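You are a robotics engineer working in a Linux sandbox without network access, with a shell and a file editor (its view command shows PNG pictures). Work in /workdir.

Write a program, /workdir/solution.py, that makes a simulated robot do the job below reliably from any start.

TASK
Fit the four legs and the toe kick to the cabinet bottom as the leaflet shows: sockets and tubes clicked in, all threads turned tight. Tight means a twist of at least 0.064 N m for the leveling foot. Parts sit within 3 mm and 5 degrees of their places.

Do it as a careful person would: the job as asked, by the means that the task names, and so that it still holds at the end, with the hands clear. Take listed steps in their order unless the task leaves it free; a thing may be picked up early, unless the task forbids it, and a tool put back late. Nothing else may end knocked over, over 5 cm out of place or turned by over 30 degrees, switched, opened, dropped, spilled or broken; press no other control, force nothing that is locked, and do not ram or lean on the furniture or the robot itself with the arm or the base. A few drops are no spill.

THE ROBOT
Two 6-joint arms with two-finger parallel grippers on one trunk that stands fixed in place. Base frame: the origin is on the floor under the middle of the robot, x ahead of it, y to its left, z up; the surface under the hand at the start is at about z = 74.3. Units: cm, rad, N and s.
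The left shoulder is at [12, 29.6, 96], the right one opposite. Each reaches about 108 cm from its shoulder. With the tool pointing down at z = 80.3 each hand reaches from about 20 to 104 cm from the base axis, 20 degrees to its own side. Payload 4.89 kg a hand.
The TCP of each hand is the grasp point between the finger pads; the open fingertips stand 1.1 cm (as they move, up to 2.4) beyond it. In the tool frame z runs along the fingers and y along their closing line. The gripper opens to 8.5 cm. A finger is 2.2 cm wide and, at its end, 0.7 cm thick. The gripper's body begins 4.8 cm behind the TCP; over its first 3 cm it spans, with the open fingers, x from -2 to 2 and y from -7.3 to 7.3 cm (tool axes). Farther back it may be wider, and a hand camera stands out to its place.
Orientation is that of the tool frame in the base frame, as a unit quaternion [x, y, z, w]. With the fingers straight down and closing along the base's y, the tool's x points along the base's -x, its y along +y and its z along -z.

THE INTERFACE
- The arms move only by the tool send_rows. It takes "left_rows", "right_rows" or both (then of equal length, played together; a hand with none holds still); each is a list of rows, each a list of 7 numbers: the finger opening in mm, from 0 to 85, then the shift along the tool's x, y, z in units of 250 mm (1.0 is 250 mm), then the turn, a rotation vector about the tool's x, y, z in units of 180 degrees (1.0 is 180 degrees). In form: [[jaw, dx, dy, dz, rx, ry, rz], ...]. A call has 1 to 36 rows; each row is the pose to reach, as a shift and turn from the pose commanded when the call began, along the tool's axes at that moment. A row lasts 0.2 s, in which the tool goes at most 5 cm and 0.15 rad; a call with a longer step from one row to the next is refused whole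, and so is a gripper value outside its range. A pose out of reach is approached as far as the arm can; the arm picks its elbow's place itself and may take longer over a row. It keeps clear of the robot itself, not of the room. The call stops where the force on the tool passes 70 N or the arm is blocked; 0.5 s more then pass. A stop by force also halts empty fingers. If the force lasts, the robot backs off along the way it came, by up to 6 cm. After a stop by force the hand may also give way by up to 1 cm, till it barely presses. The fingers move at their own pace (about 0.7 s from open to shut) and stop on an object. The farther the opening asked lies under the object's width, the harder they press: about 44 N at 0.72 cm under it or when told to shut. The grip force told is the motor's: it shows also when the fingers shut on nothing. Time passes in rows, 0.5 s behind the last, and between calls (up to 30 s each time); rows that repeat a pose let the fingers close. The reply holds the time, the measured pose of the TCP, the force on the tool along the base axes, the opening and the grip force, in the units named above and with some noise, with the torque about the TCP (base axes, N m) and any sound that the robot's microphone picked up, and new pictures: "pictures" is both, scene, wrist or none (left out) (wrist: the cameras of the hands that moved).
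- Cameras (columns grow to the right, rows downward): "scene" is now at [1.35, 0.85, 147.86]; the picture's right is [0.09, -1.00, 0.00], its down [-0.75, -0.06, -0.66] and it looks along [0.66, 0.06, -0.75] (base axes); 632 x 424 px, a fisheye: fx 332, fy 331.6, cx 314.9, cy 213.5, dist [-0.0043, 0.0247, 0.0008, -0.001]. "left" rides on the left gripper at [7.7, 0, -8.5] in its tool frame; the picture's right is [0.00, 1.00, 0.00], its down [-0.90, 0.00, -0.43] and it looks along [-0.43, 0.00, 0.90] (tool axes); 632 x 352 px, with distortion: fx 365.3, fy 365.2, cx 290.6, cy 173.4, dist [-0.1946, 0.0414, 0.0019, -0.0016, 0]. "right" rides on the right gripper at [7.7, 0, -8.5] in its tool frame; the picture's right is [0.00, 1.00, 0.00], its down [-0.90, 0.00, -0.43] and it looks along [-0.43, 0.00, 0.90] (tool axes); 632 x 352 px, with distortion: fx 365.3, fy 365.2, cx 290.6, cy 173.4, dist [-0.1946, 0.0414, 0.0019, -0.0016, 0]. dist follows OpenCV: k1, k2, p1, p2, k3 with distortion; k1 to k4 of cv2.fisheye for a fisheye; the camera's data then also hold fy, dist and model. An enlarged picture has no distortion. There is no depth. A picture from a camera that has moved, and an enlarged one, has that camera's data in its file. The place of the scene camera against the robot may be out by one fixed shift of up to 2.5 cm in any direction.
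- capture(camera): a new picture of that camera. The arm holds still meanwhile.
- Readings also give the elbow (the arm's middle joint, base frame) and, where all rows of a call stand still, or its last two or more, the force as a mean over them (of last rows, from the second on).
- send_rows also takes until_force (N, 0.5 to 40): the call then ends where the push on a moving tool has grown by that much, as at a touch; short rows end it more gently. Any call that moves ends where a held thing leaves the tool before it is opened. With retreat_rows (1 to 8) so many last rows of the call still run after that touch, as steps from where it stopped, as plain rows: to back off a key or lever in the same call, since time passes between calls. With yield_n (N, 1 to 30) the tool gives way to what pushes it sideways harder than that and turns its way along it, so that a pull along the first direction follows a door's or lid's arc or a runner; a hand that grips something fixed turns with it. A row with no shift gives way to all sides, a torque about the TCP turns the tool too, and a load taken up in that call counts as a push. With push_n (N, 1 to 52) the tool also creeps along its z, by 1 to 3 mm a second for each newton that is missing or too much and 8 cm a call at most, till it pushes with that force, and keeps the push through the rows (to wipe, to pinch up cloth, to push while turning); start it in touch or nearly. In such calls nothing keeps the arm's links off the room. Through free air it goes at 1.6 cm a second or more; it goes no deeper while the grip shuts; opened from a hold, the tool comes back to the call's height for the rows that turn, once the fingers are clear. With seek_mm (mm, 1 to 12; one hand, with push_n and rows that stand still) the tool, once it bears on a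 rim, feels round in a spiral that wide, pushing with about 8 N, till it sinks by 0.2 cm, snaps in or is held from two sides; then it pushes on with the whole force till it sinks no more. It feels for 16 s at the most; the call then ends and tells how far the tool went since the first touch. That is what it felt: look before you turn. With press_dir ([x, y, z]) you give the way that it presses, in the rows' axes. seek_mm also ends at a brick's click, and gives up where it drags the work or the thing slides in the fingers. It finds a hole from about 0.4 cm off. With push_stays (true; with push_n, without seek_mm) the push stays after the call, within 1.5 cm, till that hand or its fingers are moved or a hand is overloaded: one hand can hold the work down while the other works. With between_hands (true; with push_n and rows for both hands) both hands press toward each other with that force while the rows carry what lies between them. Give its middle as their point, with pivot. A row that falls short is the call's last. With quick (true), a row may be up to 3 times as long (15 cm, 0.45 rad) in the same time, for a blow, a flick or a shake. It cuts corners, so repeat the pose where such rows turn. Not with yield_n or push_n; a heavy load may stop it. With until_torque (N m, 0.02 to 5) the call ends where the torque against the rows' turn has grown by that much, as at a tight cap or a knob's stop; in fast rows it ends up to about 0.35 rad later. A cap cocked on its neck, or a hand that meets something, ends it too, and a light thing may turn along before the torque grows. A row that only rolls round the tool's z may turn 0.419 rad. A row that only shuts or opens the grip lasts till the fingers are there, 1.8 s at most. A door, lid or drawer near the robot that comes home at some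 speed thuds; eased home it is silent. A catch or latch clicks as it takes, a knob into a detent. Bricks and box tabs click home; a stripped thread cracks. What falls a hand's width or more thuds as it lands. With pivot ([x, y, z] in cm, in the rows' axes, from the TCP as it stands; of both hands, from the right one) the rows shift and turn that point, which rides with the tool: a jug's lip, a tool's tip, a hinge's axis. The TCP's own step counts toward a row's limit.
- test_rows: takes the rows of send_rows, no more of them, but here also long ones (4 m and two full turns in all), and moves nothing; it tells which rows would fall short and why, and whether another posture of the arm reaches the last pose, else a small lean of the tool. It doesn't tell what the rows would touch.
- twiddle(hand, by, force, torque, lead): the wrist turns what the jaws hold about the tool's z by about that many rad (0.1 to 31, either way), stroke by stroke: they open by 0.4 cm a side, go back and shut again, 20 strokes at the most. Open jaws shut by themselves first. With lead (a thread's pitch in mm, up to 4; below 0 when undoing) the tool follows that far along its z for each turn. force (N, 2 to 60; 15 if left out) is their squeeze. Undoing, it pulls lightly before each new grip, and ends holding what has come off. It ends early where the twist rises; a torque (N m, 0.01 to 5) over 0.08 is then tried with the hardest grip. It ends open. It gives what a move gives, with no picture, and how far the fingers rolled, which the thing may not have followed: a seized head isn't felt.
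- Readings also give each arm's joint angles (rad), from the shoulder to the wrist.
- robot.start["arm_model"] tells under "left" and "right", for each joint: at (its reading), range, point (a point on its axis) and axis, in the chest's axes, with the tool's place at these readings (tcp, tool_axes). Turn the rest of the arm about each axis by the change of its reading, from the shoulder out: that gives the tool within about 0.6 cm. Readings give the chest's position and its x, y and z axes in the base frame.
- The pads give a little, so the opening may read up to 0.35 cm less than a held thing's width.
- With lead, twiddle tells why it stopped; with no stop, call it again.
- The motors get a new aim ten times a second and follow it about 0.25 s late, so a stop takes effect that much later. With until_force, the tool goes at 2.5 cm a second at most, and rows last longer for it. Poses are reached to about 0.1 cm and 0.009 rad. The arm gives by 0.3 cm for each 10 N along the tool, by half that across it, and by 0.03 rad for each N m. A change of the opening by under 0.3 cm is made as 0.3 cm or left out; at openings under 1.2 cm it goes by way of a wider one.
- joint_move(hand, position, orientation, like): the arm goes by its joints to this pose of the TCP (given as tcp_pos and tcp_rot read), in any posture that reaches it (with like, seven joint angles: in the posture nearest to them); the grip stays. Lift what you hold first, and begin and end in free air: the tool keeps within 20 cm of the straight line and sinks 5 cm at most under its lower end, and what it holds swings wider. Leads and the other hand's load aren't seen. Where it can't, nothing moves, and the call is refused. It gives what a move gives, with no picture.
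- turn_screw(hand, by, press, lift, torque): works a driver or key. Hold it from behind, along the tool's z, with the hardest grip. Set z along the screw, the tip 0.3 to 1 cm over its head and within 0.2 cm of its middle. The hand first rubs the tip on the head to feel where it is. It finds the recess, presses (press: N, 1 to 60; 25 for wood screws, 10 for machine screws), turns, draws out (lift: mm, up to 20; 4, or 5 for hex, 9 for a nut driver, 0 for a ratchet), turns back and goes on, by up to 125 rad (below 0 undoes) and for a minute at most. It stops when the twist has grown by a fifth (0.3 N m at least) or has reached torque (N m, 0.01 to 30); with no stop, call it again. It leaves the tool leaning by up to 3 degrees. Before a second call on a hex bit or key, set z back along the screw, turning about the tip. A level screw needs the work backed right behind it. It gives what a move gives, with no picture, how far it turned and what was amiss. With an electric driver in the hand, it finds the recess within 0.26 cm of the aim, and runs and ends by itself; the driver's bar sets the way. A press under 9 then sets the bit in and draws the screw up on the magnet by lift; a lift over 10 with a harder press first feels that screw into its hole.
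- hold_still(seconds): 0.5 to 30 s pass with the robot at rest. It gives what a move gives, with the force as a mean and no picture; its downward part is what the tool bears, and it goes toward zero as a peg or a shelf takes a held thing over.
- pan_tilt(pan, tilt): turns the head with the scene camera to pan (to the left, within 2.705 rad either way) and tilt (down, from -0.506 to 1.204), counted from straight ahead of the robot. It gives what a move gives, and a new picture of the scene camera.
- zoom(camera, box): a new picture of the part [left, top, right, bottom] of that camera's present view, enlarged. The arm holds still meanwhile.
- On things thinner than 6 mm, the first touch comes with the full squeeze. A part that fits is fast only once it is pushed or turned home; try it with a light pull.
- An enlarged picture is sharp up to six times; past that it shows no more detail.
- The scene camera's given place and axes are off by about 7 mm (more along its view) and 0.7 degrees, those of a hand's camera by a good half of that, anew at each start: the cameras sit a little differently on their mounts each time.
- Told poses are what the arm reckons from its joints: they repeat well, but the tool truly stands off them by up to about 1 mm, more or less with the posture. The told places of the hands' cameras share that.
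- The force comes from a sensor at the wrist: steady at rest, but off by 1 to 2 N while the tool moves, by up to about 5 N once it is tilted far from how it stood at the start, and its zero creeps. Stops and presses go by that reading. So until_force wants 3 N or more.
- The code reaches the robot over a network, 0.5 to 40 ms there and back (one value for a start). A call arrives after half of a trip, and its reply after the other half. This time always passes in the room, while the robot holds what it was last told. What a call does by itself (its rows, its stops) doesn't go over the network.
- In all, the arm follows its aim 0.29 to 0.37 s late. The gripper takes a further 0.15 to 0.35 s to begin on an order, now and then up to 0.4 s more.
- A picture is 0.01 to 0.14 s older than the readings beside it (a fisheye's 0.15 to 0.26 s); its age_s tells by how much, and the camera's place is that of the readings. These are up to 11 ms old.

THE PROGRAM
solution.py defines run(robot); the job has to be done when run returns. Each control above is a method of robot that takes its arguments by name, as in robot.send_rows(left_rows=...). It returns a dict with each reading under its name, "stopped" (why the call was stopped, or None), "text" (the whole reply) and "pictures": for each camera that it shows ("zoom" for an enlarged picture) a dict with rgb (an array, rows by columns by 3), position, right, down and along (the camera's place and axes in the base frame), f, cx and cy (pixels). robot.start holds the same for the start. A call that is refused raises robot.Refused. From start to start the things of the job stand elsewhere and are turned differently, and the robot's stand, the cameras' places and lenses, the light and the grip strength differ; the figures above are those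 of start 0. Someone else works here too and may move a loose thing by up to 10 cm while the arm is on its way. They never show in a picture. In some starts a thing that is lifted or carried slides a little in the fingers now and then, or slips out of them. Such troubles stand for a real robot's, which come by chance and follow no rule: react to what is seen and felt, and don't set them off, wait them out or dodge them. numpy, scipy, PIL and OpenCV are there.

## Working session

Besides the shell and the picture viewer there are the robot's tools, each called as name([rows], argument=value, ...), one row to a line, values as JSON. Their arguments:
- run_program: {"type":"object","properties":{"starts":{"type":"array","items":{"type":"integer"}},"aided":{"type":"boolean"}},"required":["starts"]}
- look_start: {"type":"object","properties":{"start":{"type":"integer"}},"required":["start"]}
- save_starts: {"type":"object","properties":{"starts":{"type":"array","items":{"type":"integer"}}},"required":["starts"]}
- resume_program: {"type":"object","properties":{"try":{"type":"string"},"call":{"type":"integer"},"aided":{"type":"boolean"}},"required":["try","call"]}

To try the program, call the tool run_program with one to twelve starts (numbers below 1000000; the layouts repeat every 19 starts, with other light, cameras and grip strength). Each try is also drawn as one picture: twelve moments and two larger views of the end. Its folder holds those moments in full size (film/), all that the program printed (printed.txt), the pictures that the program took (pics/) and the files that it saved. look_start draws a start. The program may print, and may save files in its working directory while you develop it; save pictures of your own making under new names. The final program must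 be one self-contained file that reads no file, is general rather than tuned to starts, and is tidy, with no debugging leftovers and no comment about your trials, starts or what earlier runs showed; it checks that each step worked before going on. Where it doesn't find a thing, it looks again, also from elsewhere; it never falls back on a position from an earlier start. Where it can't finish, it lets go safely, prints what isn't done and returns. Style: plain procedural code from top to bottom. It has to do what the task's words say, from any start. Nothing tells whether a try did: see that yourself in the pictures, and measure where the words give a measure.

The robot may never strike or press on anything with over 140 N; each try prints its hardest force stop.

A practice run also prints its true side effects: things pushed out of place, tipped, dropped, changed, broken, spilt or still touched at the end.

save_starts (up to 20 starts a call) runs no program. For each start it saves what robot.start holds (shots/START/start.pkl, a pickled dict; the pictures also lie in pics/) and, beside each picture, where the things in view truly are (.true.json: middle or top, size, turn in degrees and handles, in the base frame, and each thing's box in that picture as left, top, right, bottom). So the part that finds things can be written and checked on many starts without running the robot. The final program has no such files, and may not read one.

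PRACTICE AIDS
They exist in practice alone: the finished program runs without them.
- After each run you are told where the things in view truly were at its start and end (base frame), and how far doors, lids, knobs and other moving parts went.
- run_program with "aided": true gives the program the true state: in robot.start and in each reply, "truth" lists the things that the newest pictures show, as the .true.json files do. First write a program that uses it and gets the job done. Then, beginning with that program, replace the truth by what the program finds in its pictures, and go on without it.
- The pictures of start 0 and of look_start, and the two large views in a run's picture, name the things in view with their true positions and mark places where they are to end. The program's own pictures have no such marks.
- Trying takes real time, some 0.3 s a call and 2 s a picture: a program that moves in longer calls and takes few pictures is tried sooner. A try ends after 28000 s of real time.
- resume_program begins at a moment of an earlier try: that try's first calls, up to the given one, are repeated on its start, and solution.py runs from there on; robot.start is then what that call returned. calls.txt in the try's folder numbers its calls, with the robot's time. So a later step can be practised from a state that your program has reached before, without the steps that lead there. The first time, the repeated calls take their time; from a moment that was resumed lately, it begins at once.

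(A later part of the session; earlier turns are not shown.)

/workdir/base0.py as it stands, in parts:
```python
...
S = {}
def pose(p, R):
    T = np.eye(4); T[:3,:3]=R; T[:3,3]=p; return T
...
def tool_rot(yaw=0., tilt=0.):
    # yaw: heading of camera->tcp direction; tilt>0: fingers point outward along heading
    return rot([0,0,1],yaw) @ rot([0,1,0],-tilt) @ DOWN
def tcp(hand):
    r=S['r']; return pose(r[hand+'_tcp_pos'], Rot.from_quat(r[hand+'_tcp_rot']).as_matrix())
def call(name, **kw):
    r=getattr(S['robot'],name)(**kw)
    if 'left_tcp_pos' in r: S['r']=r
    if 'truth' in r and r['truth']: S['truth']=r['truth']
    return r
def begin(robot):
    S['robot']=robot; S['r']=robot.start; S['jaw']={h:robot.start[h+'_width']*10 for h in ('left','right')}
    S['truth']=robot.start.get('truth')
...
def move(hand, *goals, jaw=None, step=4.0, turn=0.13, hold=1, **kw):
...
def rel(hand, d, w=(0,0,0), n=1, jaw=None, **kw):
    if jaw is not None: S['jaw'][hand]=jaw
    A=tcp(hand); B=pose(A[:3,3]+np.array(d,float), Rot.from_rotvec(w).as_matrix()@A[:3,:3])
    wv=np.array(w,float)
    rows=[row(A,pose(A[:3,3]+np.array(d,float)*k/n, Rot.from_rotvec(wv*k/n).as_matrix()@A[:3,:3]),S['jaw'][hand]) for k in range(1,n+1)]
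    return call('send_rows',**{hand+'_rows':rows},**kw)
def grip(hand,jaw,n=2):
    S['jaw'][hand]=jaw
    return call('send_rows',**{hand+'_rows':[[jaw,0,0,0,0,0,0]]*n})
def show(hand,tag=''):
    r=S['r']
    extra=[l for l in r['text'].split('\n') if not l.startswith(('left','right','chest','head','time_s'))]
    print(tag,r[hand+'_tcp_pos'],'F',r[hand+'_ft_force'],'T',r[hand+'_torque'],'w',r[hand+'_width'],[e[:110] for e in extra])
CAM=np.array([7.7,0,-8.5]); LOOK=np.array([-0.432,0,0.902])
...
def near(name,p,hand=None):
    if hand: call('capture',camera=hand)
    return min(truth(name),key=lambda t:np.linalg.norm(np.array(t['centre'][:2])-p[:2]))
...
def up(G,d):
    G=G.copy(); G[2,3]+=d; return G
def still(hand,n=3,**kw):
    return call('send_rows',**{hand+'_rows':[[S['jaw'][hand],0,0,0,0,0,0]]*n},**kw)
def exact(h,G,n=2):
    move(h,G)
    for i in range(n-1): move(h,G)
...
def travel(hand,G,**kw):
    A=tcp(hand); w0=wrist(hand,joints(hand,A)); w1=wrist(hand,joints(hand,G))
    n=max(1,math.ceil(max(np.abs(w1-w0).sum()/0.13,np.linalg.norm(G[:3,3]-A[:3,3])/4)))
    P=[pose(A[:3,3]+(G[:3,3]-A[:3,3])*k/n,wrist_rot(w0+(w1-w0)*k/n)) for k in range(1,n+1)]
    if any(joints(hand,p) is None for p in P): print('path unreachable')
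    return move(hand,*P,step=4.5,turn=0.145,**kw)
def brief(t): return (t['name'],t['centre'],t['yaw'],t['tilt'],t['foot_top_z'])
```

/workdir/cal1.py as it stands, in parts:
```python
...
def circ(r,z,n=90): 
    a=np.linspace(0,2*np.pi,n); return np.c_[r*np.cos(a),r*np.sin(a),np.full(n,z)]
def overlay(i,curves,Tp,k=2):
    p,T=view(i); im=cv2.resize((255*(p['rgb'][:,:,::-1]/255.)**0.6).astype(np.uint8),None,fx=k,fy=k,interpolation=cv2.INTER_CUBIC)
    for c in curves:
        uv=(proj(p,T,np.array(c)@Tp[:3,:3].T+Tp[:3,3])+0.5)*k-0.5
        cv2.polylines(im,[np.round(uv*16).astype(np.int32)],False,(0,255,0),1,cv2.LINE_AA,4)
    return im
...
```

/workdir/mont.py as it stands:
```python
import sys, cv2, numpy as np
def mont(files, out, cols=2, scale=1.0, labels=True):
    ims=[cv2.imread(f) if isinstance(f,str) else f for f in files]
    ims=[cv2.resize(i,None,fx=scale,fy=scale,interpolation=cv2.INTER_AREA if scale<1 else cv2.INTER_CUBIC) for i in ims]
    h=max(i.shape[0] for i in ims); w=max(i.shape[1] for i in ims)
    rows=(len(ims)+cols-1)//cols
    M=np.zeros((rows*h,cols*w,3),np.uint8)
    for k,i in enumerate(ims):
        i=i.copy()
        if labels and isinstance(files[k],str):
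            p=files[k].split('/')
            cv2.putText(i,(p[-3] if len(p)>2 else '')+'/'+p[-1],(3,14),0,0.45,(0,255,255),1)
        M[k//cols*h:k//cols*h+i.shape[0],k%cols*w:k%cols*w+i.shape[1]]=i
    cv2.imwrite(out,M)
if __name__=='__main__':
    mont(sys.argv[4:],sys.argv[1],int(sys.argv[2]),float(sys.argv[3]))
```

View /workdir/tmp/a.png

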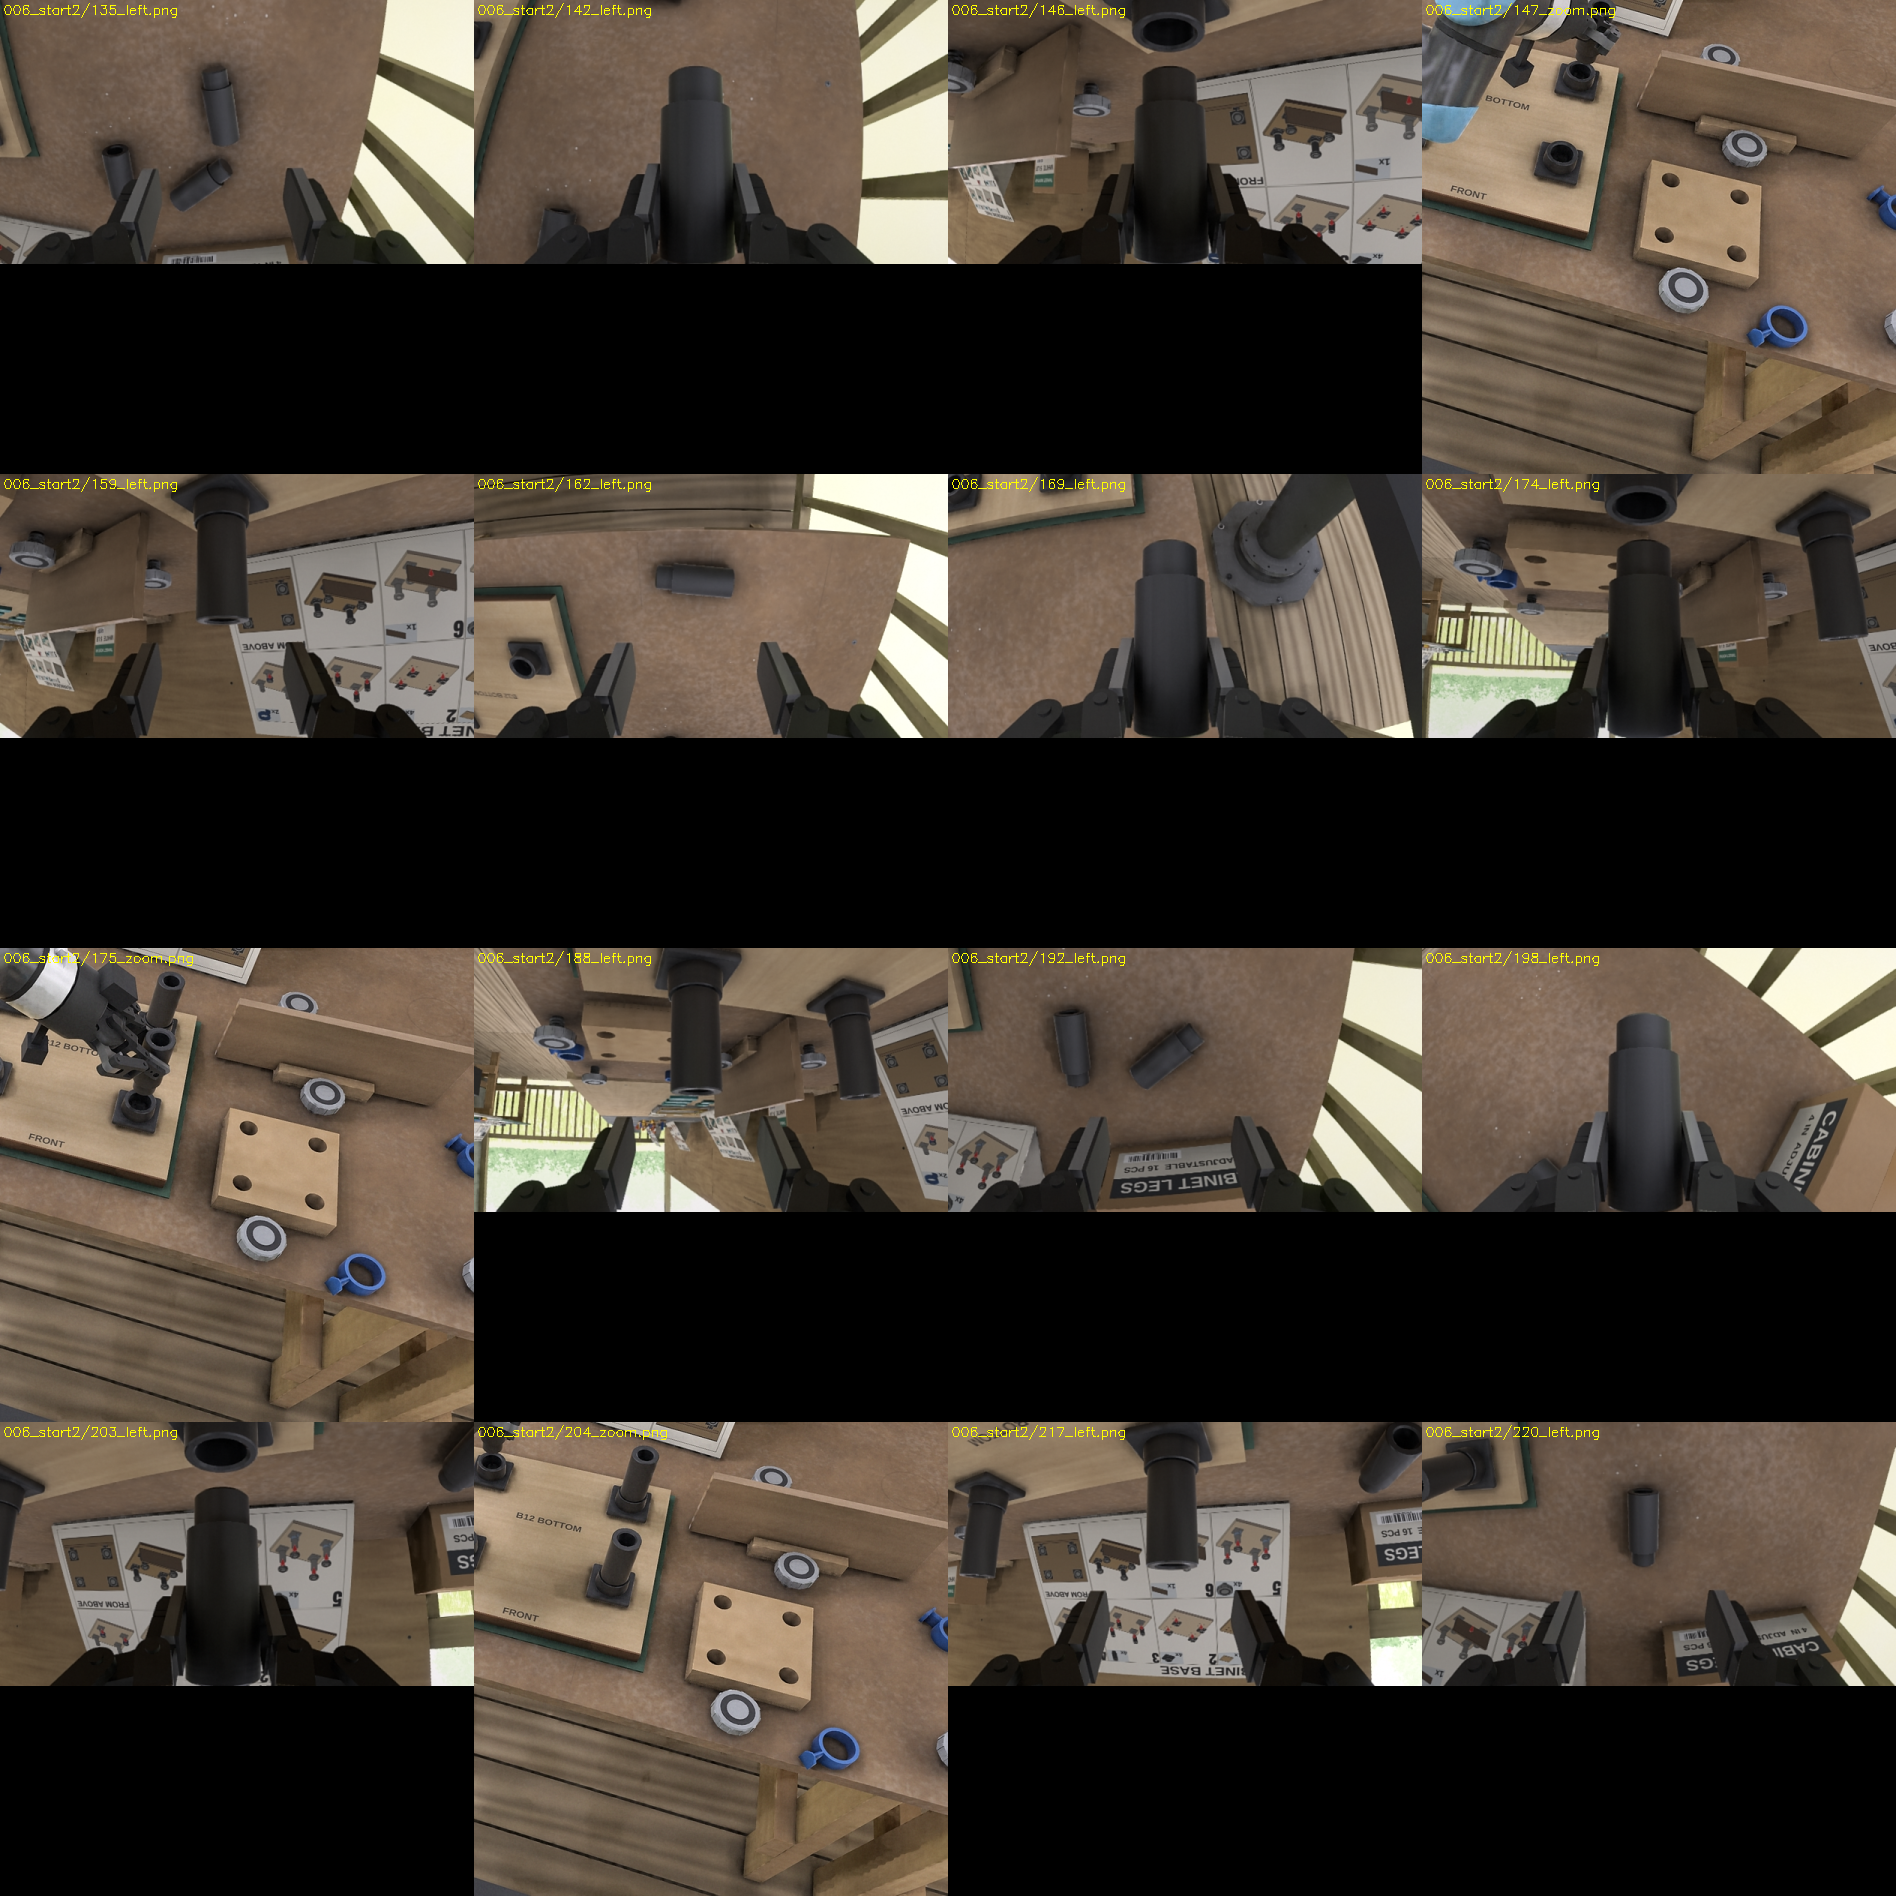

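```bash
cd /workdir; cat > e5.py <<'EOF'
def run(robot):
    begin(robot)
    h='left'
    G=pose([78.8,34.5,76.55],tool_rot(0)); travel(h,up(G,6)); move(h,G); grip(h,0); move(h,up(G,5))
    G=pose([66,40,76.6],tool_rot(-1.57)); travel(h,up(G,5)); move(h,G); grip(h,60); move(h,up(G,14))
    p=[66,40]; goal=[56.3,15.8]; al=0.9
    t=near('leg tube',p,h); print(brief(t))
    d=-1.57; s=np.array([math.cos(d),math.sin(d),0])
    R=tool_rot(d+math.pi,-(math.pi/2-al))
    c=np.array(t['centre'])-s*1.5
    G=pose(c-R[:,2]*1.15,R)
    H=np.linalg.inv(G)@np.r_[np.array(t['centre'])+s*4.3,1]
    travel(h,up(G,10)); move(h,G); grip(h,0); move(h,up(G,15))
    R=tool_rot(-1.0,al)
    G=pose(np.array([goal[0],goal[1],79.2])-R@H[:3],R)
    travel(h,up(G,12)); move(h,G)
    dn=[float(v) for v in R.T@[0,0,-1]]
    still(h,3,push_n=42,seek_mm=4,press_dir=dn); show(h,'seek')
    rel(h,[0,0,0.3]); grip(h,60); rel(h,-R[:,2]*6,n=3); rel(h,[0,0,8],n=2)
    travel(h,pose([45,50,100],tool_rot()))
    h='right'
    for p,goal,off in [([42.3,-31],[56.35,-3.8],0),([63.4,-44.8],[56.3,15.8],0.15)]:
        travel(h,pose([p[0]-3,p[1],92],tool_rot()),jaw=65)
        t=near('toe kick clip',p,h); print(brief(t))
        d=math.radians(t['yaw']-90); c=np.array(t['centre'])-0.8*np.array([math.cos(d),math.sin(d),0])
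        G=pose([c[0],c[1],76.5],tool_rot(d+math.pi))
        travel(h,up(G,8)); move(h,G); grip(h,0); show(h,'gripped'); move(h,up(G,17)); call('capture',camera=h)
        G=pose([goal[0]+off,goal[1],88.5],tool_rot())
        travel(h,up(G,5)); call('capture',camera=h); print(brief(near('toe kick clip',goal)),tcp(h)[:3,3])
        exact(h,G); show(h,'above')
        rel(h,[0,0,-3],n=6,until_force=4); show(h,'touch')
        if S['r']['stopped']: still(h,3,push_n=10,seek_mm=4); show(h,'seek')
        rel(h,[0,0,-8],n=16,until_force=8); show(h,'down'); call('capture',camera=h); print(brief(near('toe kick clip',goal)))
        if off==0: still(h,5,push_n=15); show(h,'push')
        rel(h,[0,0,0],w=[0,0,0.1],n=2); show(h,'turn'); rel(h,[0,0,0],w=[0,0,-0.1],n=2)
        grip(h,65); rel(h,[0,0,14],n=4); print(brief(near('toe kick clip',goal,h)))
    for p,goal,off in [([43,-20.2],[56.35,-3.8],0)]:
        travel(h,pose([p[0]-3,p[1],92],tool_rot()),jaw=70)
        t=near('leveling foot',p,h); print(brief(t))
        G=pose([*t['centre'][:2],78.2],tool_rot(0))
        travel(h,up(G,8)); move(h,G); grip(h,0); show(h,'gripped'); move(h,up(G,17)); call('capture',camera=h)
        G=pose([goal[0]+off,goal[1],90.2],tool_rot())
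        travel(h,up(G,5)); call('capture',camera=h); print(brief(near('leveling foot',goal)),tcp(h)[:3,3])
        exact(h,G); show(h,'above')
        rel(h,[0,0,-3],n=12,until_force=4); show(h,'touch')
        for i in range(4):
            rows=[[0,0,0,0,0,0,0.25*k/math.pi] for k in range(1,7)]
            call('send_rows',right_rows=rows,push_n=5,until_torque=0.15); show(h,'turn'); print(S['r']['right_joint angles'][6])
            if S['r']['stopped']: break
            grip(h,62); call('send_rows',right_rows=[[62,0,0,0,0,0,-0.375*k/math.pi] for k in range(1,5)]); grip(h,0)
            print(brief(near('leveling foot',goal,h)))
EOF
cat base0.py e5.py > solution.py; tail -2 runs/006_start2/calls.txt
```

```text
184 305.4 s send_rows
185 305.4 s capture
```

resume_program(try="006_start2", call=185, aided=true)

```text
start 2: the program ran to its end; ended at 496 s after 96 calls; force stops 0; side effects: lg foot1 is still touched; picture: runs/007_start2/film.png
truly, at the start (base frame, cm): toe kick clip middle [42.3, -31.0, 75.2], turned -142.0 degrees; toe kick clip middle [63.4, -44.8, 75.2], turned 142.0 degrees; toe kick board middle [71.4, -26.5, 79.5], turned -90.0 degrees; leg socket middle [47.9, 28.3, 75.8], turned 9.0 degrees; leg tube middle [45.4, 38.7, 75.7], turned -96.0 degrees; leveling foot middle [45.7, -44.3, 75.7], turned -25.0 degrees; leg socket middle [60.9, 27.9, 75.8], turned 164.0 degrees; leg tube middle [78.8, 34.5, 75.7], turned 0.0 degrees; leveling foot middle [43.0, -20.2, 75.7], turned -98.0 degrees; leg socket middle [69.7, 34.8, 75.8], turned -99.0 degrees; leg tube middle [79.7, 45.3, 75.7], turned 131.0 degrees; leveling foot middle [80.7, -22.1, 75.7], turned 32.0 degrees; leg socket middle [53.9, 51.4, 75.8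], turned -172.0 degrees; leg tube middle [68.8, 47.8, 75.7], turned -171.0 degrees; leveling foot middle [65.7, -26.0, 75.7], turned -165.0 degrees; cabinet bottom panel middle [61.5, 6.0, 75.2], turned -90.0 degrees
truly, at the end (base frame, cm): toe kick clip middle [55.4, -3.7, 79.9], turned -90.0 degrees; toe kick clip middle [55.4, 16.0, 79.9], turned -91.0 degrees; toe kick board middle [71.4, -26.5, 79.5], turned -90.0 degrees; leg socket middle [56.3, -3.7, 77.0], turned 0.0 degrees; leg tube middle [56.3, -3.7, 81.2], turned 105.0 degrees; leveling foot middle [45.7, -44.3, 75.7], turned -25.0 degrees; leg socket middle [70.7, -3.6, 77.0], turned -180.0 degrees; leg tube middle [56.2, 16.0, 81.4], turned 118.0 degrees; leveling foot middle [56.3, -3.7, 86.3], turned -83.0 degrees; leg socket middle [70.6, 16.0, 77.0], turned -90.0 degrees; leg tube middle [70.6, 16.0, 81.2], turned 162.0 degrees; leg socket middle [56.2, 15.9, 77.0], turned -180.0 degrees; leg tube middle [70.7, -3.6, 81.2], turned 144.0 degrees; leveling foot middle [65.7, -26.0, 75.7], turned -165.0 degrees; cabinet bottom panel middle [61.5, 6.1, 75.2], turned -90.0 degrees; leaflet middle [97.8, 4.5, 87.3], turned -97.0 degrees
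commanded pose now l']
('toe kick clip', [55.4, -3.6, 79.9], -90.0, 0, [78.7, 81.0])
push [56.18, -3.57, 81.16] F [-3.0, -2.0, 15.0] T [-0.03, 0.17, -0.01] w 4.3 []
turn [56.14, -3.57, 81.17] F [-3.7, -2.6, 15.4] T [0.1, 0.0, -0.7] w 4.3 []
('toe kick clip', [55.4, -3.6, 79.9], -90.0, 0, [78.7, 81.0])
('toe kick clip', [63.4, -44.8, 75.2], 142.0, 0, [74.0, 76.3])
gripped [62.88, -45.42, 76.49] F [0.5, 0.0, 2.8] T [0.06, 0.04, 0.01] w 4.3 []
('toe kick clip', [55.8, 15.9, 92.2], -91.0, 1, [91.0, 93.4]) [56.62 15.84 93.53]
above [56.44, 15.85, 88.5] F [-0.2, -0.2, 0.4] T [0.05, -0.02, 0.0] w 4.3 []
touch [56.45, 15.87, 88.14] F [0.0, -0.1, 1.2] T [0.04, 0.03, 0.0] w 4.3 ['stopped in row 3 (right hand): the force on the tool changed by as much as was asked; the commanded pose now l']
seek [56.22, 16.23, 81.3] F [-0.1, -0.1, 1.4] T [0.0, 0.02, 0.0] w 4.3 ['the right tool went since the first touch: [-0.26, 0.34, -6.83]', 'stopped in row 3 (right hand): it sank and bears again, or is held from two sides; the commanded pose is now t']
down [56.23, 16.22, 81.3] F [0.2, 0.1, 1.8] T [-0.01, 0.03, 0.0] w 4.3 ['stopped in row 3 (right hand): the force on the tool changed by as much as was asked; the commanded pose now l']
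('toe kick clip', [55.4, 16.2, 80.0], -91.0, 3, [78.7, 81.3])
turn [56.23, 16.2, 81.3] F [-0.2, -0.7, 0.8] T [0.04, -0.03, 0.01] w 4.3 []
('toe kick clip', [55.4, 16.2, 79.9], -91.0, 0, [78.7, 81.0])
('leveling foot', [43.0, -20.2, 75.7], -98.0, 0, [74.0, 77.5])
gripped [43.04, -20.22, 78.17] F [-0.1, -0.2, 1.3] T [0.05, -0.01, 0.01] w 5.04 []
('leveling foot', [56.3, -3.8, 92.7], -98.0, 1, [91.0, 94.5]) [56.36 -3.79 95.16]
above [56.4, -3.79, 90.14] F [0.3, 0.3, 0.5] T [-0.03, 0.06, 0.01] w 5.04 []
touch [56.41, -3.71, 89.2] F [-1.1, 1.8, -0.4] T [0.07, 0.08, 0.0] w 5.04 ['stopped in row 6 (right hand): the force on the tool changed by as much as was asked; the commanded pose now l']
turn [56.34, -3.75, 89.06] F [-0.5, 2.8, 2.5] T [0.05, 0.11, 0.01] w 5.04 []
1.941
('leveling foot', [56.3, -3.7, 86.6], 175.0, 0, [84.9, 88.4])
turn [56.35, -3.75, 88.92] F [-1.1, 2.9, 2.4] T [-0.02, 0.04, 0.01] w 5.08 []
1.93
('leveling foot', [56.3, -3.7, 86.5], 89.0, 0, [84.8, 88.3])
turn [56.33, -3.74, 88.83] F [-1.2, 2.9, 3.1] T [0.2, 0.11, 0.02] w 5.08 []
1.934
('leveling foot', [56.3, -3.7, 86.4], 3.0, 0, [84.7, 88.2])
turn [56.33, -3.75, 88.7] F [-1.2, 2.1, 2.7] T [0.04, 0.07, 0.02] w 5.08 []
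1.932
('leveling foot', [56.3, -3.7, 86.3], -83.0, 0, [84.6, 88.1])
```

```bash
cd /workdir; d=$(ls -d runs/* | tail -1); head -14 $d/printed.txt; python3 mont.py tmp/a.png 4 0.75 $(ls $d/pics/*_right.png | tail -16)
```

```text
('leg tube', [66.2, 40.1, 75.7], 0.0, 90, [73.8, 77.6])
seek [55.76, 16.72, 83.59] F [-0.6, 4.6, 9.0] T [0.24, -0.25, 0.12] w 3.33 ['the left tool went since the first touch: [0.03, 0.16, 0.0]']
('toe kick clip', [42.3, -31.0, 75.2], -142.0, 0, [74.0, 76.3])
gripped [42.79, -31.67, 76.45] F [0.3, 0.2, 0.6] T [-0.01, 0.05, 0.01] w 4.3 []
('toe kick clip', [55.6, -3.8, 92.3], -89.0, 0, [91.1, 93.4]) [56.41 -3.8  93.57]
above [56.35, -3.78, 88.5] F [-0.2, -0.3, 0.8] T [0.05, -0.02, 0.0] w 4.3 []
touch [56.39, -3.74, 87.95] F [0.3, -0.4, 2.0] T [0.08, 0.06, 0.01] w 4.3 ['stopped in row 3 (right hand): the force on the tool changed by as much as was asked; the commanded pose now l']
seek [56.17, -3.57, 81.17] F [0.2, -0.4, 2.4] T [0.02, 0.04, -0.03] w 4.3 ['the right tool went since the first touch: [-0.19, 0.19, -6.8]', 'stopped in row 3 (right hand): it sank and bears again, or is held from two sides; the commanded pose is now t']
down [56.18, -3.57, 81.17] F [-0.3, 0.0, 2.1] T [0.0, -0.01, -0.02] w 4.3 ['stopped in row 3 (right hand): the force on the tool changed by as much as was asked; the commanded pose now l']
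('toe kick clip', [55.4, -3.6, 79.9], -90.0, 0, [78.7, 81.0])
push [56.18, -3.57, 81.16] F [-3.0, -2.0, 15.0] T [-0.03, 0.17, -0.01] w 4.3 []
turn [56.14, -3.57, 81.17] F [-3.7, -2.6, 15.4] T [0.1, 0.0, -0.7] w 4.3 []
('toe kick clip', [55.4, -3.6, 79.9], -90.0, 0, [78.7, 81.0])
('toe kick clip', [63.4, -44.8, 75.2], 142.0, 0, [74.0, 76.3])
```

View /workdir/tmp/a.png

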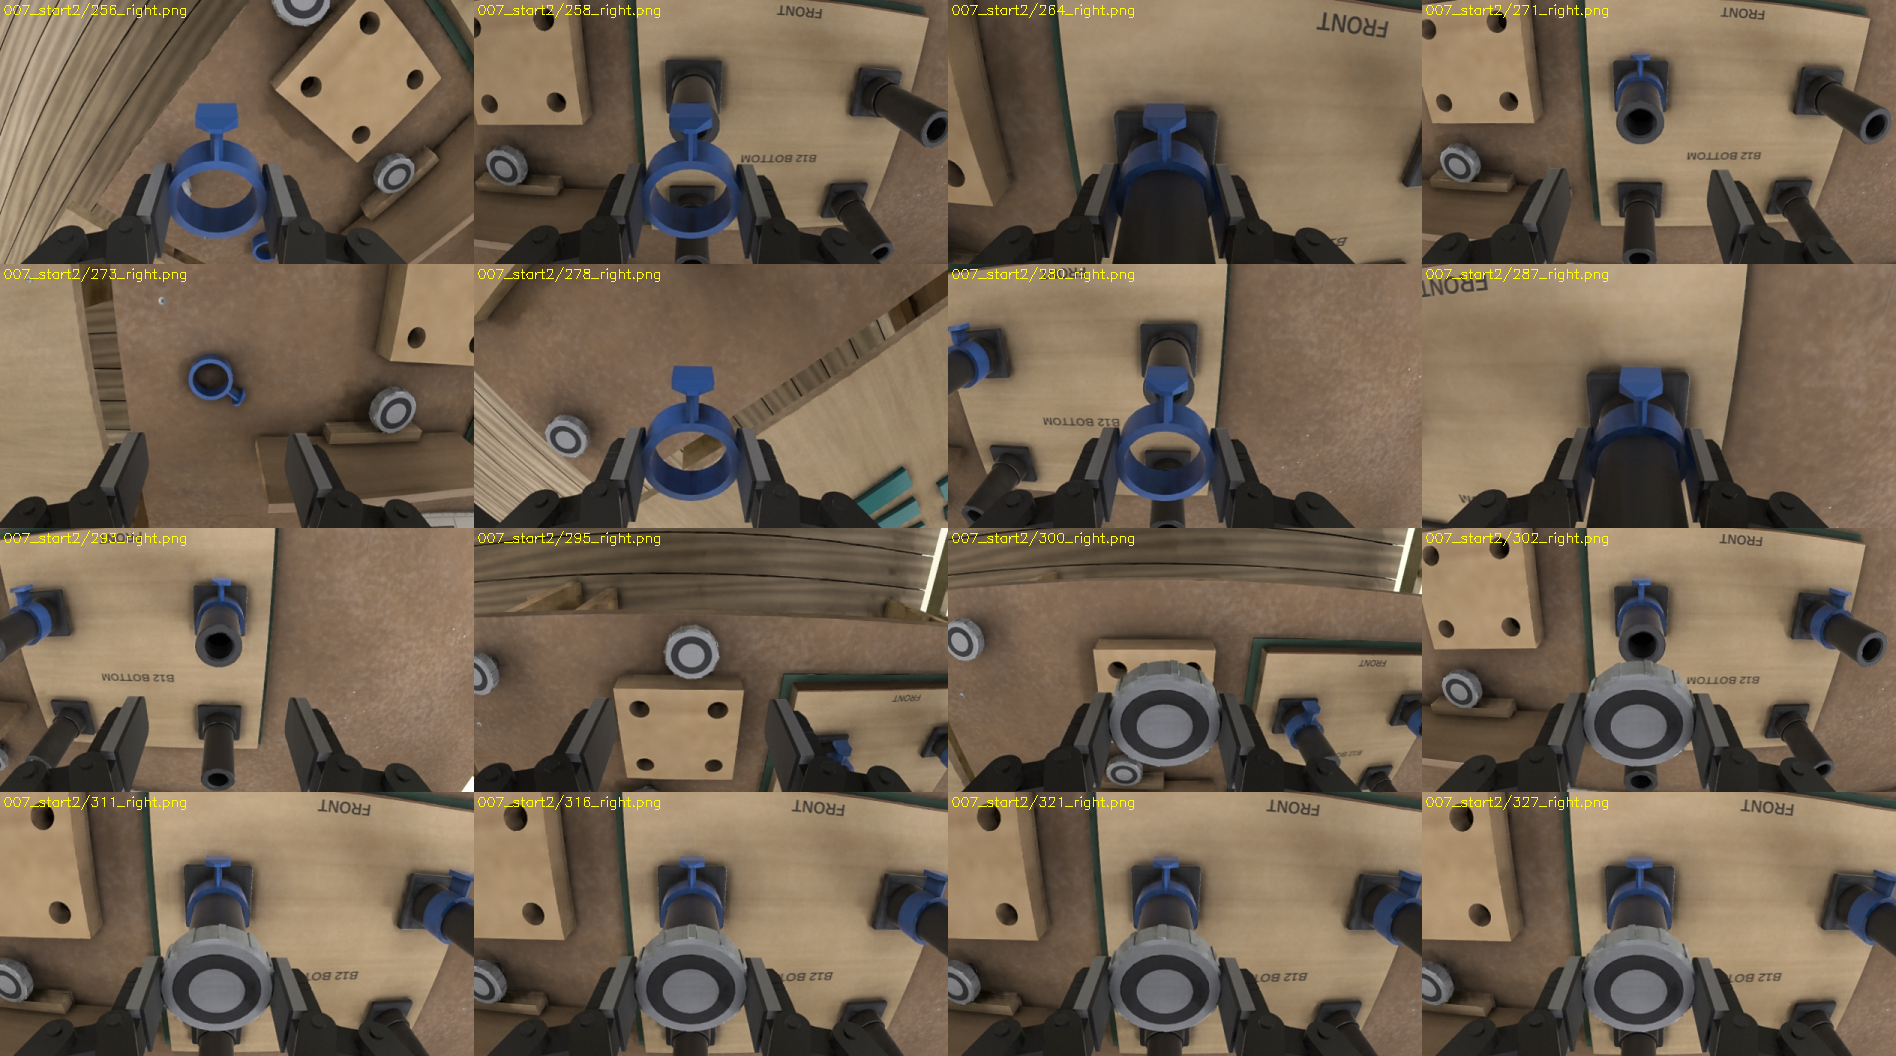

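```bash
cd /workdir; python3 - <<'EOF'
from cal1 import *
from mont import mont
def TP(p,yaw): 
    T=np.eye(4); T[:3,:3]=Rot.from_rotvec([0,0,np.radians(yaw)]).as_matrix(); T[:3,3]=p; return T
def box(x0,x1,y0,y1,z0,z1):
    a=[[[x0,y0,z],[x1,y0,z],[x1,y1,z],[x0,y1,z],[x0,y0,z]] for z in (z0,z1)]
    return a+[[[x,y,z0],[x,y,z1]] for x in (x0,x1) for y in (y0,y1)]
clip=[circ(2.15,0),circ(2.15,1.8),circ(1.75,1.8)]+box(3.5,3.8,-0.8,0.8,0,1.5)+box(2.1,3.5,-0.25,0.25,0,1.5)+[[[3.7,-0.25,2.3],[3.7,0.25,2.3]]]
d=np.radians(-142-90)
ims=[overlay(i,clip,TP([42.3-0.8*np.cos(d),-31-0.8*np.sin(d),74],-232))[60:660,330:960] for i in (21,22)]
bd=box(0,1.2,-14,14,0,10)+box(1.2,2.2,9.8-1.3,9.8+1.3,2.4,4.6)
ims+=[overlay(29,bd,TP([70.3,-26.5,74.5],0))[60:660,200:830]]
ims+=[overlay(i,bd,TP([70.3,-26.5,74.5],0))[100:700,330:960] for i in (26,27,28)]
mont(ims,'tmp/a.png',3)
EOF
```

```text
(no output)
```

View /workdir/tmp/a.png

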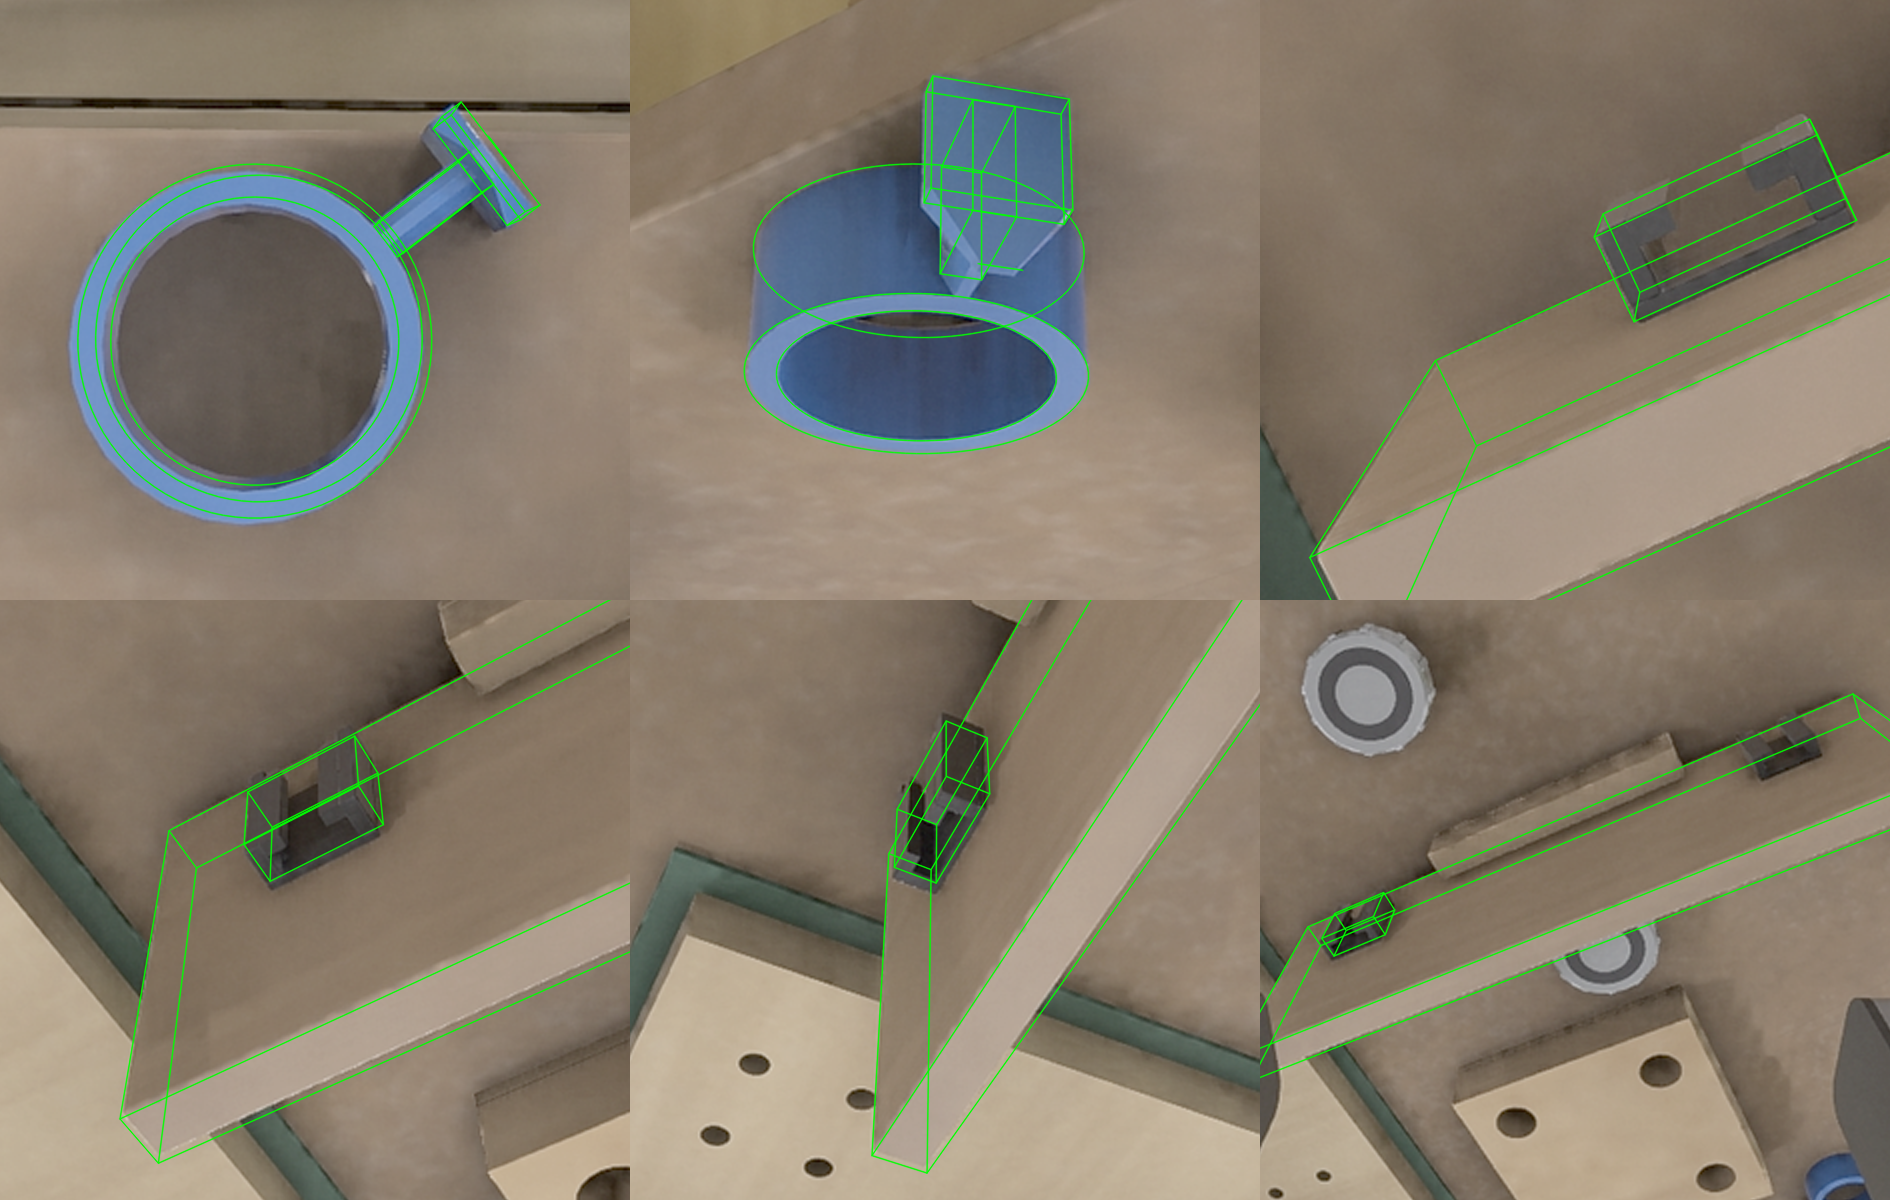

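```bash
cd /workdir; sed -i 's/\[e\[:110\] for e in extra\]/[e[:200].replace("the commanded pose","")[:S.get("n",80)] for e in extra]/' base0.py; cat > e6.py <<'EOF'
def run(robot):
    begin(robot)
    h='right'; S['jaw'][h]=0; S['n']=300
    goal=[56.3,-3.7]
    def tw(**kw):
        t0=S['r']['time_s']; call('twiddle',hand=h,**kw); show(h,f'twiddle {kw} dt {S["r"]["time_s"]-t0:.0f} q {S["r"]["right_joint angles"][6]}'); S['jaw'][h]=S['r'][h+'_width']*10
        print('   ',brief(near('leveling foot',goal,h)))
    tw(by=25,torque=0.075,lead=4)
    tw(by=3,torque=0.1,lead=4)
    tw(by=3,torque=0.13,lead=4)
    grip(h,70); rel(h,[0,0,6],n=2); S['n']=60
    # press tube 4
    G=pose([56.2,16,88.5],tool_rot()); travel(h,up(G,5),jaw=16); move(h,G)
    for f in (15,25,35,45):
        r=still(h,4,push_n=f); show(h,f'press {f}')
        if 'heard' in r['text']: break
    move(h,up(G,1),jaw=65)
    # clip tests
    G=pose([56.2,16,81.2],tool_rot()); move(h,G); grip(h,0); show(h,'clip gripped')
    def turn(tag):
        rel(h,[0,0,0],w=[0,0,0.1],n=2); show(h,tag+' turn'); print('   ',brief(near('toe kick clip',[55,16],h))); rel(h,[0,0,0],w=[0,0,-0.1],n=2)
    turn('free')
    for f in (5,15,30):
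        still(h,4,push_n=f); show(h,f'push {f}'); move(h,tcp(h)); rel(h,[0,0,f*0.03]); show(h,'eased'); turn(f'after {f}')
        rel(h,[0,0,0.4],n=2); show(h,'pull'); rel(h,[0,0,-0.4],n=2)
    grip(h,65); rel(h,[0,0,14],n=4)
    S['n']=300
    for p,goal,tilt in [([45.7,-44.3],[70.7,-3.6],0),([65.7,-26],[70.6,16],0.07)]:
        travel(h,pose([p[0]-3,p[1],95],tool_rot()),jaw=70)
        t=near('leveling foot',p,h)
        G=pose([*t['centre'][:2],77.6],tool_rot(0 if not tilt else 0.0))
        travel(h,up(G,15)); move(h,G); grip(h,0); move(h,up(G,17))
        G=pose([goal[0],goal[1],89.4],tool_rot())
        travel(h,up(G,5)); move(h,G)
        still(h,3,push_n=6,seek_mm=3); show(h,'seek')
        if tilt:
            call('send_rows',right_rows=[[0,0,0,0,0,0,0.3*k/math.pi] for k in range(1,5)],push_n=4); show(h,'started')
            grip(h,62); z=tcp(h)[2,3]; R=tool_rot(0.6,tilt); move(h,pose(np.array([goal[0],goal[1],z-0.8])-R[:,2]*0.8,R))
        tw(by=25,torque=0.1,lead=4)
        tw(by=25,torque=0.1,lead=4)
        if not tilt:
            grip(h,0); 
            for k in range(8):
                call('send_rows',right_rows=[[0,0,0,0,0,0,0.05/math.pi]]*3); show(h,'own')
                if 'heard' in S['r']['text']: break
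        grip(h,70); rel(h,[0,0,6],n=2)
    S['n']=60
    G=pose([70.9,-26.5,84],tool_rot(1.5708)); travel(h,up(G,12),jaw=40); move(h,G); grip(h,0); show(h,'board'); 
    move(h,up(G,6),step=1); show(h,'lifted'); call('capture',camera=h); print(brief(near('toe kick board',[70,-26])))
    move(h,up(G,9)); move(h,pose([51.6,-26.5,93],G[:3,:3])); 
    G=pose([56.25-4.63,6.15,85.6],tool_rot(1.5708+0.005))
    move(h,up(G,7)); exact(h,up(G,3.5)); call('capture',camera=h); print(brief(near('toe kick board',[70,-26])),tcp(h)[:3,3]); call('zoom',camera='scene',box=[290,130,480,320])
    rel(h,[0,0,-4],n=10,until_force=5); show(h,'down')
    for f in (10,20): still(h,4,push_n=f); show(h,f'push {f}')
    call('capture',camera=h); print(brief(near('toe kick board',[70,-26])))
    rel(h,[0,0,0.6]); rel(h,[0,0,0.3],n=2); show(h,'pull'); rel(h,[0,0,-0.4],n=2)
    grip(h,40); rel(h,[0,0,12],n=3); call('zoom',camera='scene',box=[290,130,480,320])
EOF
cat base0.py e6.py > solution.py; tail -1 runs/007_start2/calls.txt
```

```text
281 496.0 s capture
```

resume_program(try="007_start2", call=281, aided=true)

```text
start 2: the program ran to its end; ended at 967 s after 109 calls; force stops 0; side effects: none; picture: runs/008_start2/film.png
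truly, at the start (base frame, cm): toe kick clip middle [42.3, -31.0, 75.2], turned -142.0 degrees; toe kick clip middle [63.4, -44.8, 75.2], turned 142.0 degrees; toe kick board middle [71.4, -26.5, 79.5], turned -90.0 degrees; leg socket middle [47.9, 28.3, 75.8], turned 9.0 degrees; leg tube middle [45.4, 38.7, 75.7], turned -96.0 degrees; leveling foot middle [45.7, -44.3, 75.7], turned -25.0 degrees; leg socket middle [60.9, 27.9, 75.8], turned 164.0 degrees; leg tube middle [78.8, 34.5, 75.7], turned 0.0 degrees; leveling foot middle [43.0, -20.2, 75.7], turned -98.0 degrees; leg socket middle [69.7, 34.8, 75.8], turned -99.0 degrees; leg tube middle [79.7, 45.3, 75.7], turned 131.0 degrees; leveling foot middle [80.7, -22.1, 75.7], turned 32.0 degrees; leg socket middle [53.9, 51.4, 75.8], turned -172.0 degrees; leg tube middle [68.8, 47.8, 75.7], turned -171.0 degrees; leveling foot middle [65.7, -26.0, 75.7], turned -165.0 degrees; cabinet bottom panel middle [61.5, 6.0, 75.2], turned -90.0 degrees
truly, at the end (base frame, cm): toe kick clip middle [54.7, -3.6, 80.0], turned -86.0 degrees; toe kick clip middle [55.4, 15.9, 79.9], turned -81.0 degrees; toe kick board middle [51.5, 6.3, 84.3], turned -90.0 degrees; leg socket middle [55.6, -3.5, 77.0], turned -2.0 degrees; leveling foot middle [70.0, -4.1, 85.3], turned 153.0 degrees; leg socket middle [70.0, -4.1, 77.0], turned 178.0 degrees; leg tube middle [56.3, 16.1, 81.2], turned 115.0 degrees; leveling foot middle [55.6, -3.5, 85.3], turned 55.0 degrees; leg socket middle [70.7, 15.5, 77.0], turned -93.0 degrees; leg tube middle [70.7, 15.5, 81.2], turned 159.0 degrees; leveling foot middle [80.7, -22.1, 75.7], turned 32.0 degrees; leg socket middle [56.3, 16.1, 77.0], turned 178.0 degrees; leg tube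 middle [70.0, -4.1, 81.2], turned 141.0 degrees; leveling foot middle [70.7, 15.5, 85.3], turned 21.0 degrees; cabinet bottom panel middle [61.1, 6.1, 75.2], turned -92.0 degrees
 25, 'torque': 0.1, 'lead': 4} dt 38 q -0.611 [70.46, -3.94, 87.41] F [0.2, 0.5, 0.1] T [-0.04, 0.05, 0.0] w 7.38 ['fingers rolled: 4.032', 'strokes: 4', 'stopped: the twist at the wrist rose to the torque asked for']
    ('leveling foot', [70.3, -4.0, 85.3], 164.0, 0, [83.6, 87.0])
own [70.48, -3.94, 87.44] F [0.1, 0.2, 0.2] T [-0.03, 0.01, 0.09] w 5.08 []
own [70.48, -3.95, 87.43] F [0.2, -0.1, 0.0] T [0.0, 0.03, 0.1] w 5.08 []
own [70.49, -3.96, 87.43] F [0.3, -0.1, 0.2] T [0.0, 0.04, 0.1] w 5.08 []
own [70.49, -3.96, 87.43] F [0.6, -0.2, 0.3] T [0.02, 0.06, 0.3] w 5.08 []
own [70.52, -3.93, 87.46] F [0.7, -0.6, 0.2] T [0.05, -0.13, 1.22] w 5.08 []
own [70.48, -3.95, 87.44] F [0.2, -0.7, 0.6] T [0.03, -0.03, 1.12] w 5.08 []
own [70.53, -3.93, 87.43] F [2.8, 1.1, 0.1] T [-0.01, -0.16, 1.04] w 5.08 []
own [70.49, -3.94, 87.4] F [3.8, 0.9, -0.2] T [0.11, -0.04, 0.72] w 5.08 []
seek [70.72, 15.42, 88.59] F [-0.6, -0.4, 1.3] T [0.01, -0.04, 0.01] w 5.04 ['the right tool went since the first touch: [0.16, -0.6, -0.58]', 'stopped in row 3 (right hand): it sank and bears again, or is held from two sides;  is now the measured one']
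started [70.78, 15.47, 88.53] F [0.9, 2.1, 2.4] T [0.14, 0.08, 0.02] w 5.04 []
twiddle {'by': 25, 'torque': 0.1, 'lead': 4} dt 64 q 2.595 [70.65, 15.61, 87.71] F [0.0, -0.2, -0.5] T [0.05, 0.02, 0.0] w 7.35 ['fingers rolled: 15.184', 'strokes: 6']
    ('leveling foot', [70.6, 15.7, 85.7], -17.0, 0, [83.9, 87.4])
twiddle {'by': 25, 'torque': 0.1, 'lead': 4} dt 43 q 1.037 [70.57, 15.48, 87.36] F [0.2, 0.3, 0.1] T [-0.03, 0.04, 0.0] w 7.38 ['fingers rolled: 5.306', 'strokes: 4', 'stopped: the twist at the wrist rose to the torque asked for']
    ('leveling foot', [70.7, 15.5, 85.3], 21.0, 0, [83.6, 87.0])
board [70.94, -26.47, 83.99] F [-1.2, 0.4, 0.4] T [-0.08, -0.05, -0.02] w 1.19 []
lifted [70.87, -26.5, 89.98] F [0.4, 0.6, -2.1] T [-0.07, 0.06, -0.01] w 1.19 []
('toe kick board', [71.4, -26.5, 85.5], -90.0, 0, [80.5, 90.5])
('toe kick board', [52.0, 5.9, 85.0], -90.0, 6, [78.6, 91.4]) [51.58  6.19 89.41]
down [51.62, 6.19, 89.41] F [-3.6, 0.6, 0.0] T [0.0, 0.2, -0.37] w 1.19 ['stopped in row 3 (right hand): the force on the tool changed']
push 10 [51.59, 6.17, 89.4] F [-6.5, 2.3, 8.1] T [-0.26, 0.3, -0.5] w 1.19 []
push 20 [51.56, 6.21, 89.4] F [-8.0, 0.6, 16.4] T [-0.26, 0.34, -0.51] w 1.19 []
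('toe kick board', [52.1, 5.9, 85.0], -91.0, 6, [78.6, 91.4])
pull [51.56, 6.19, 89.41] F [-4.5, 0.6, -0.5] T [-0.07, 0.23, -0.46] w 1.19 []
```

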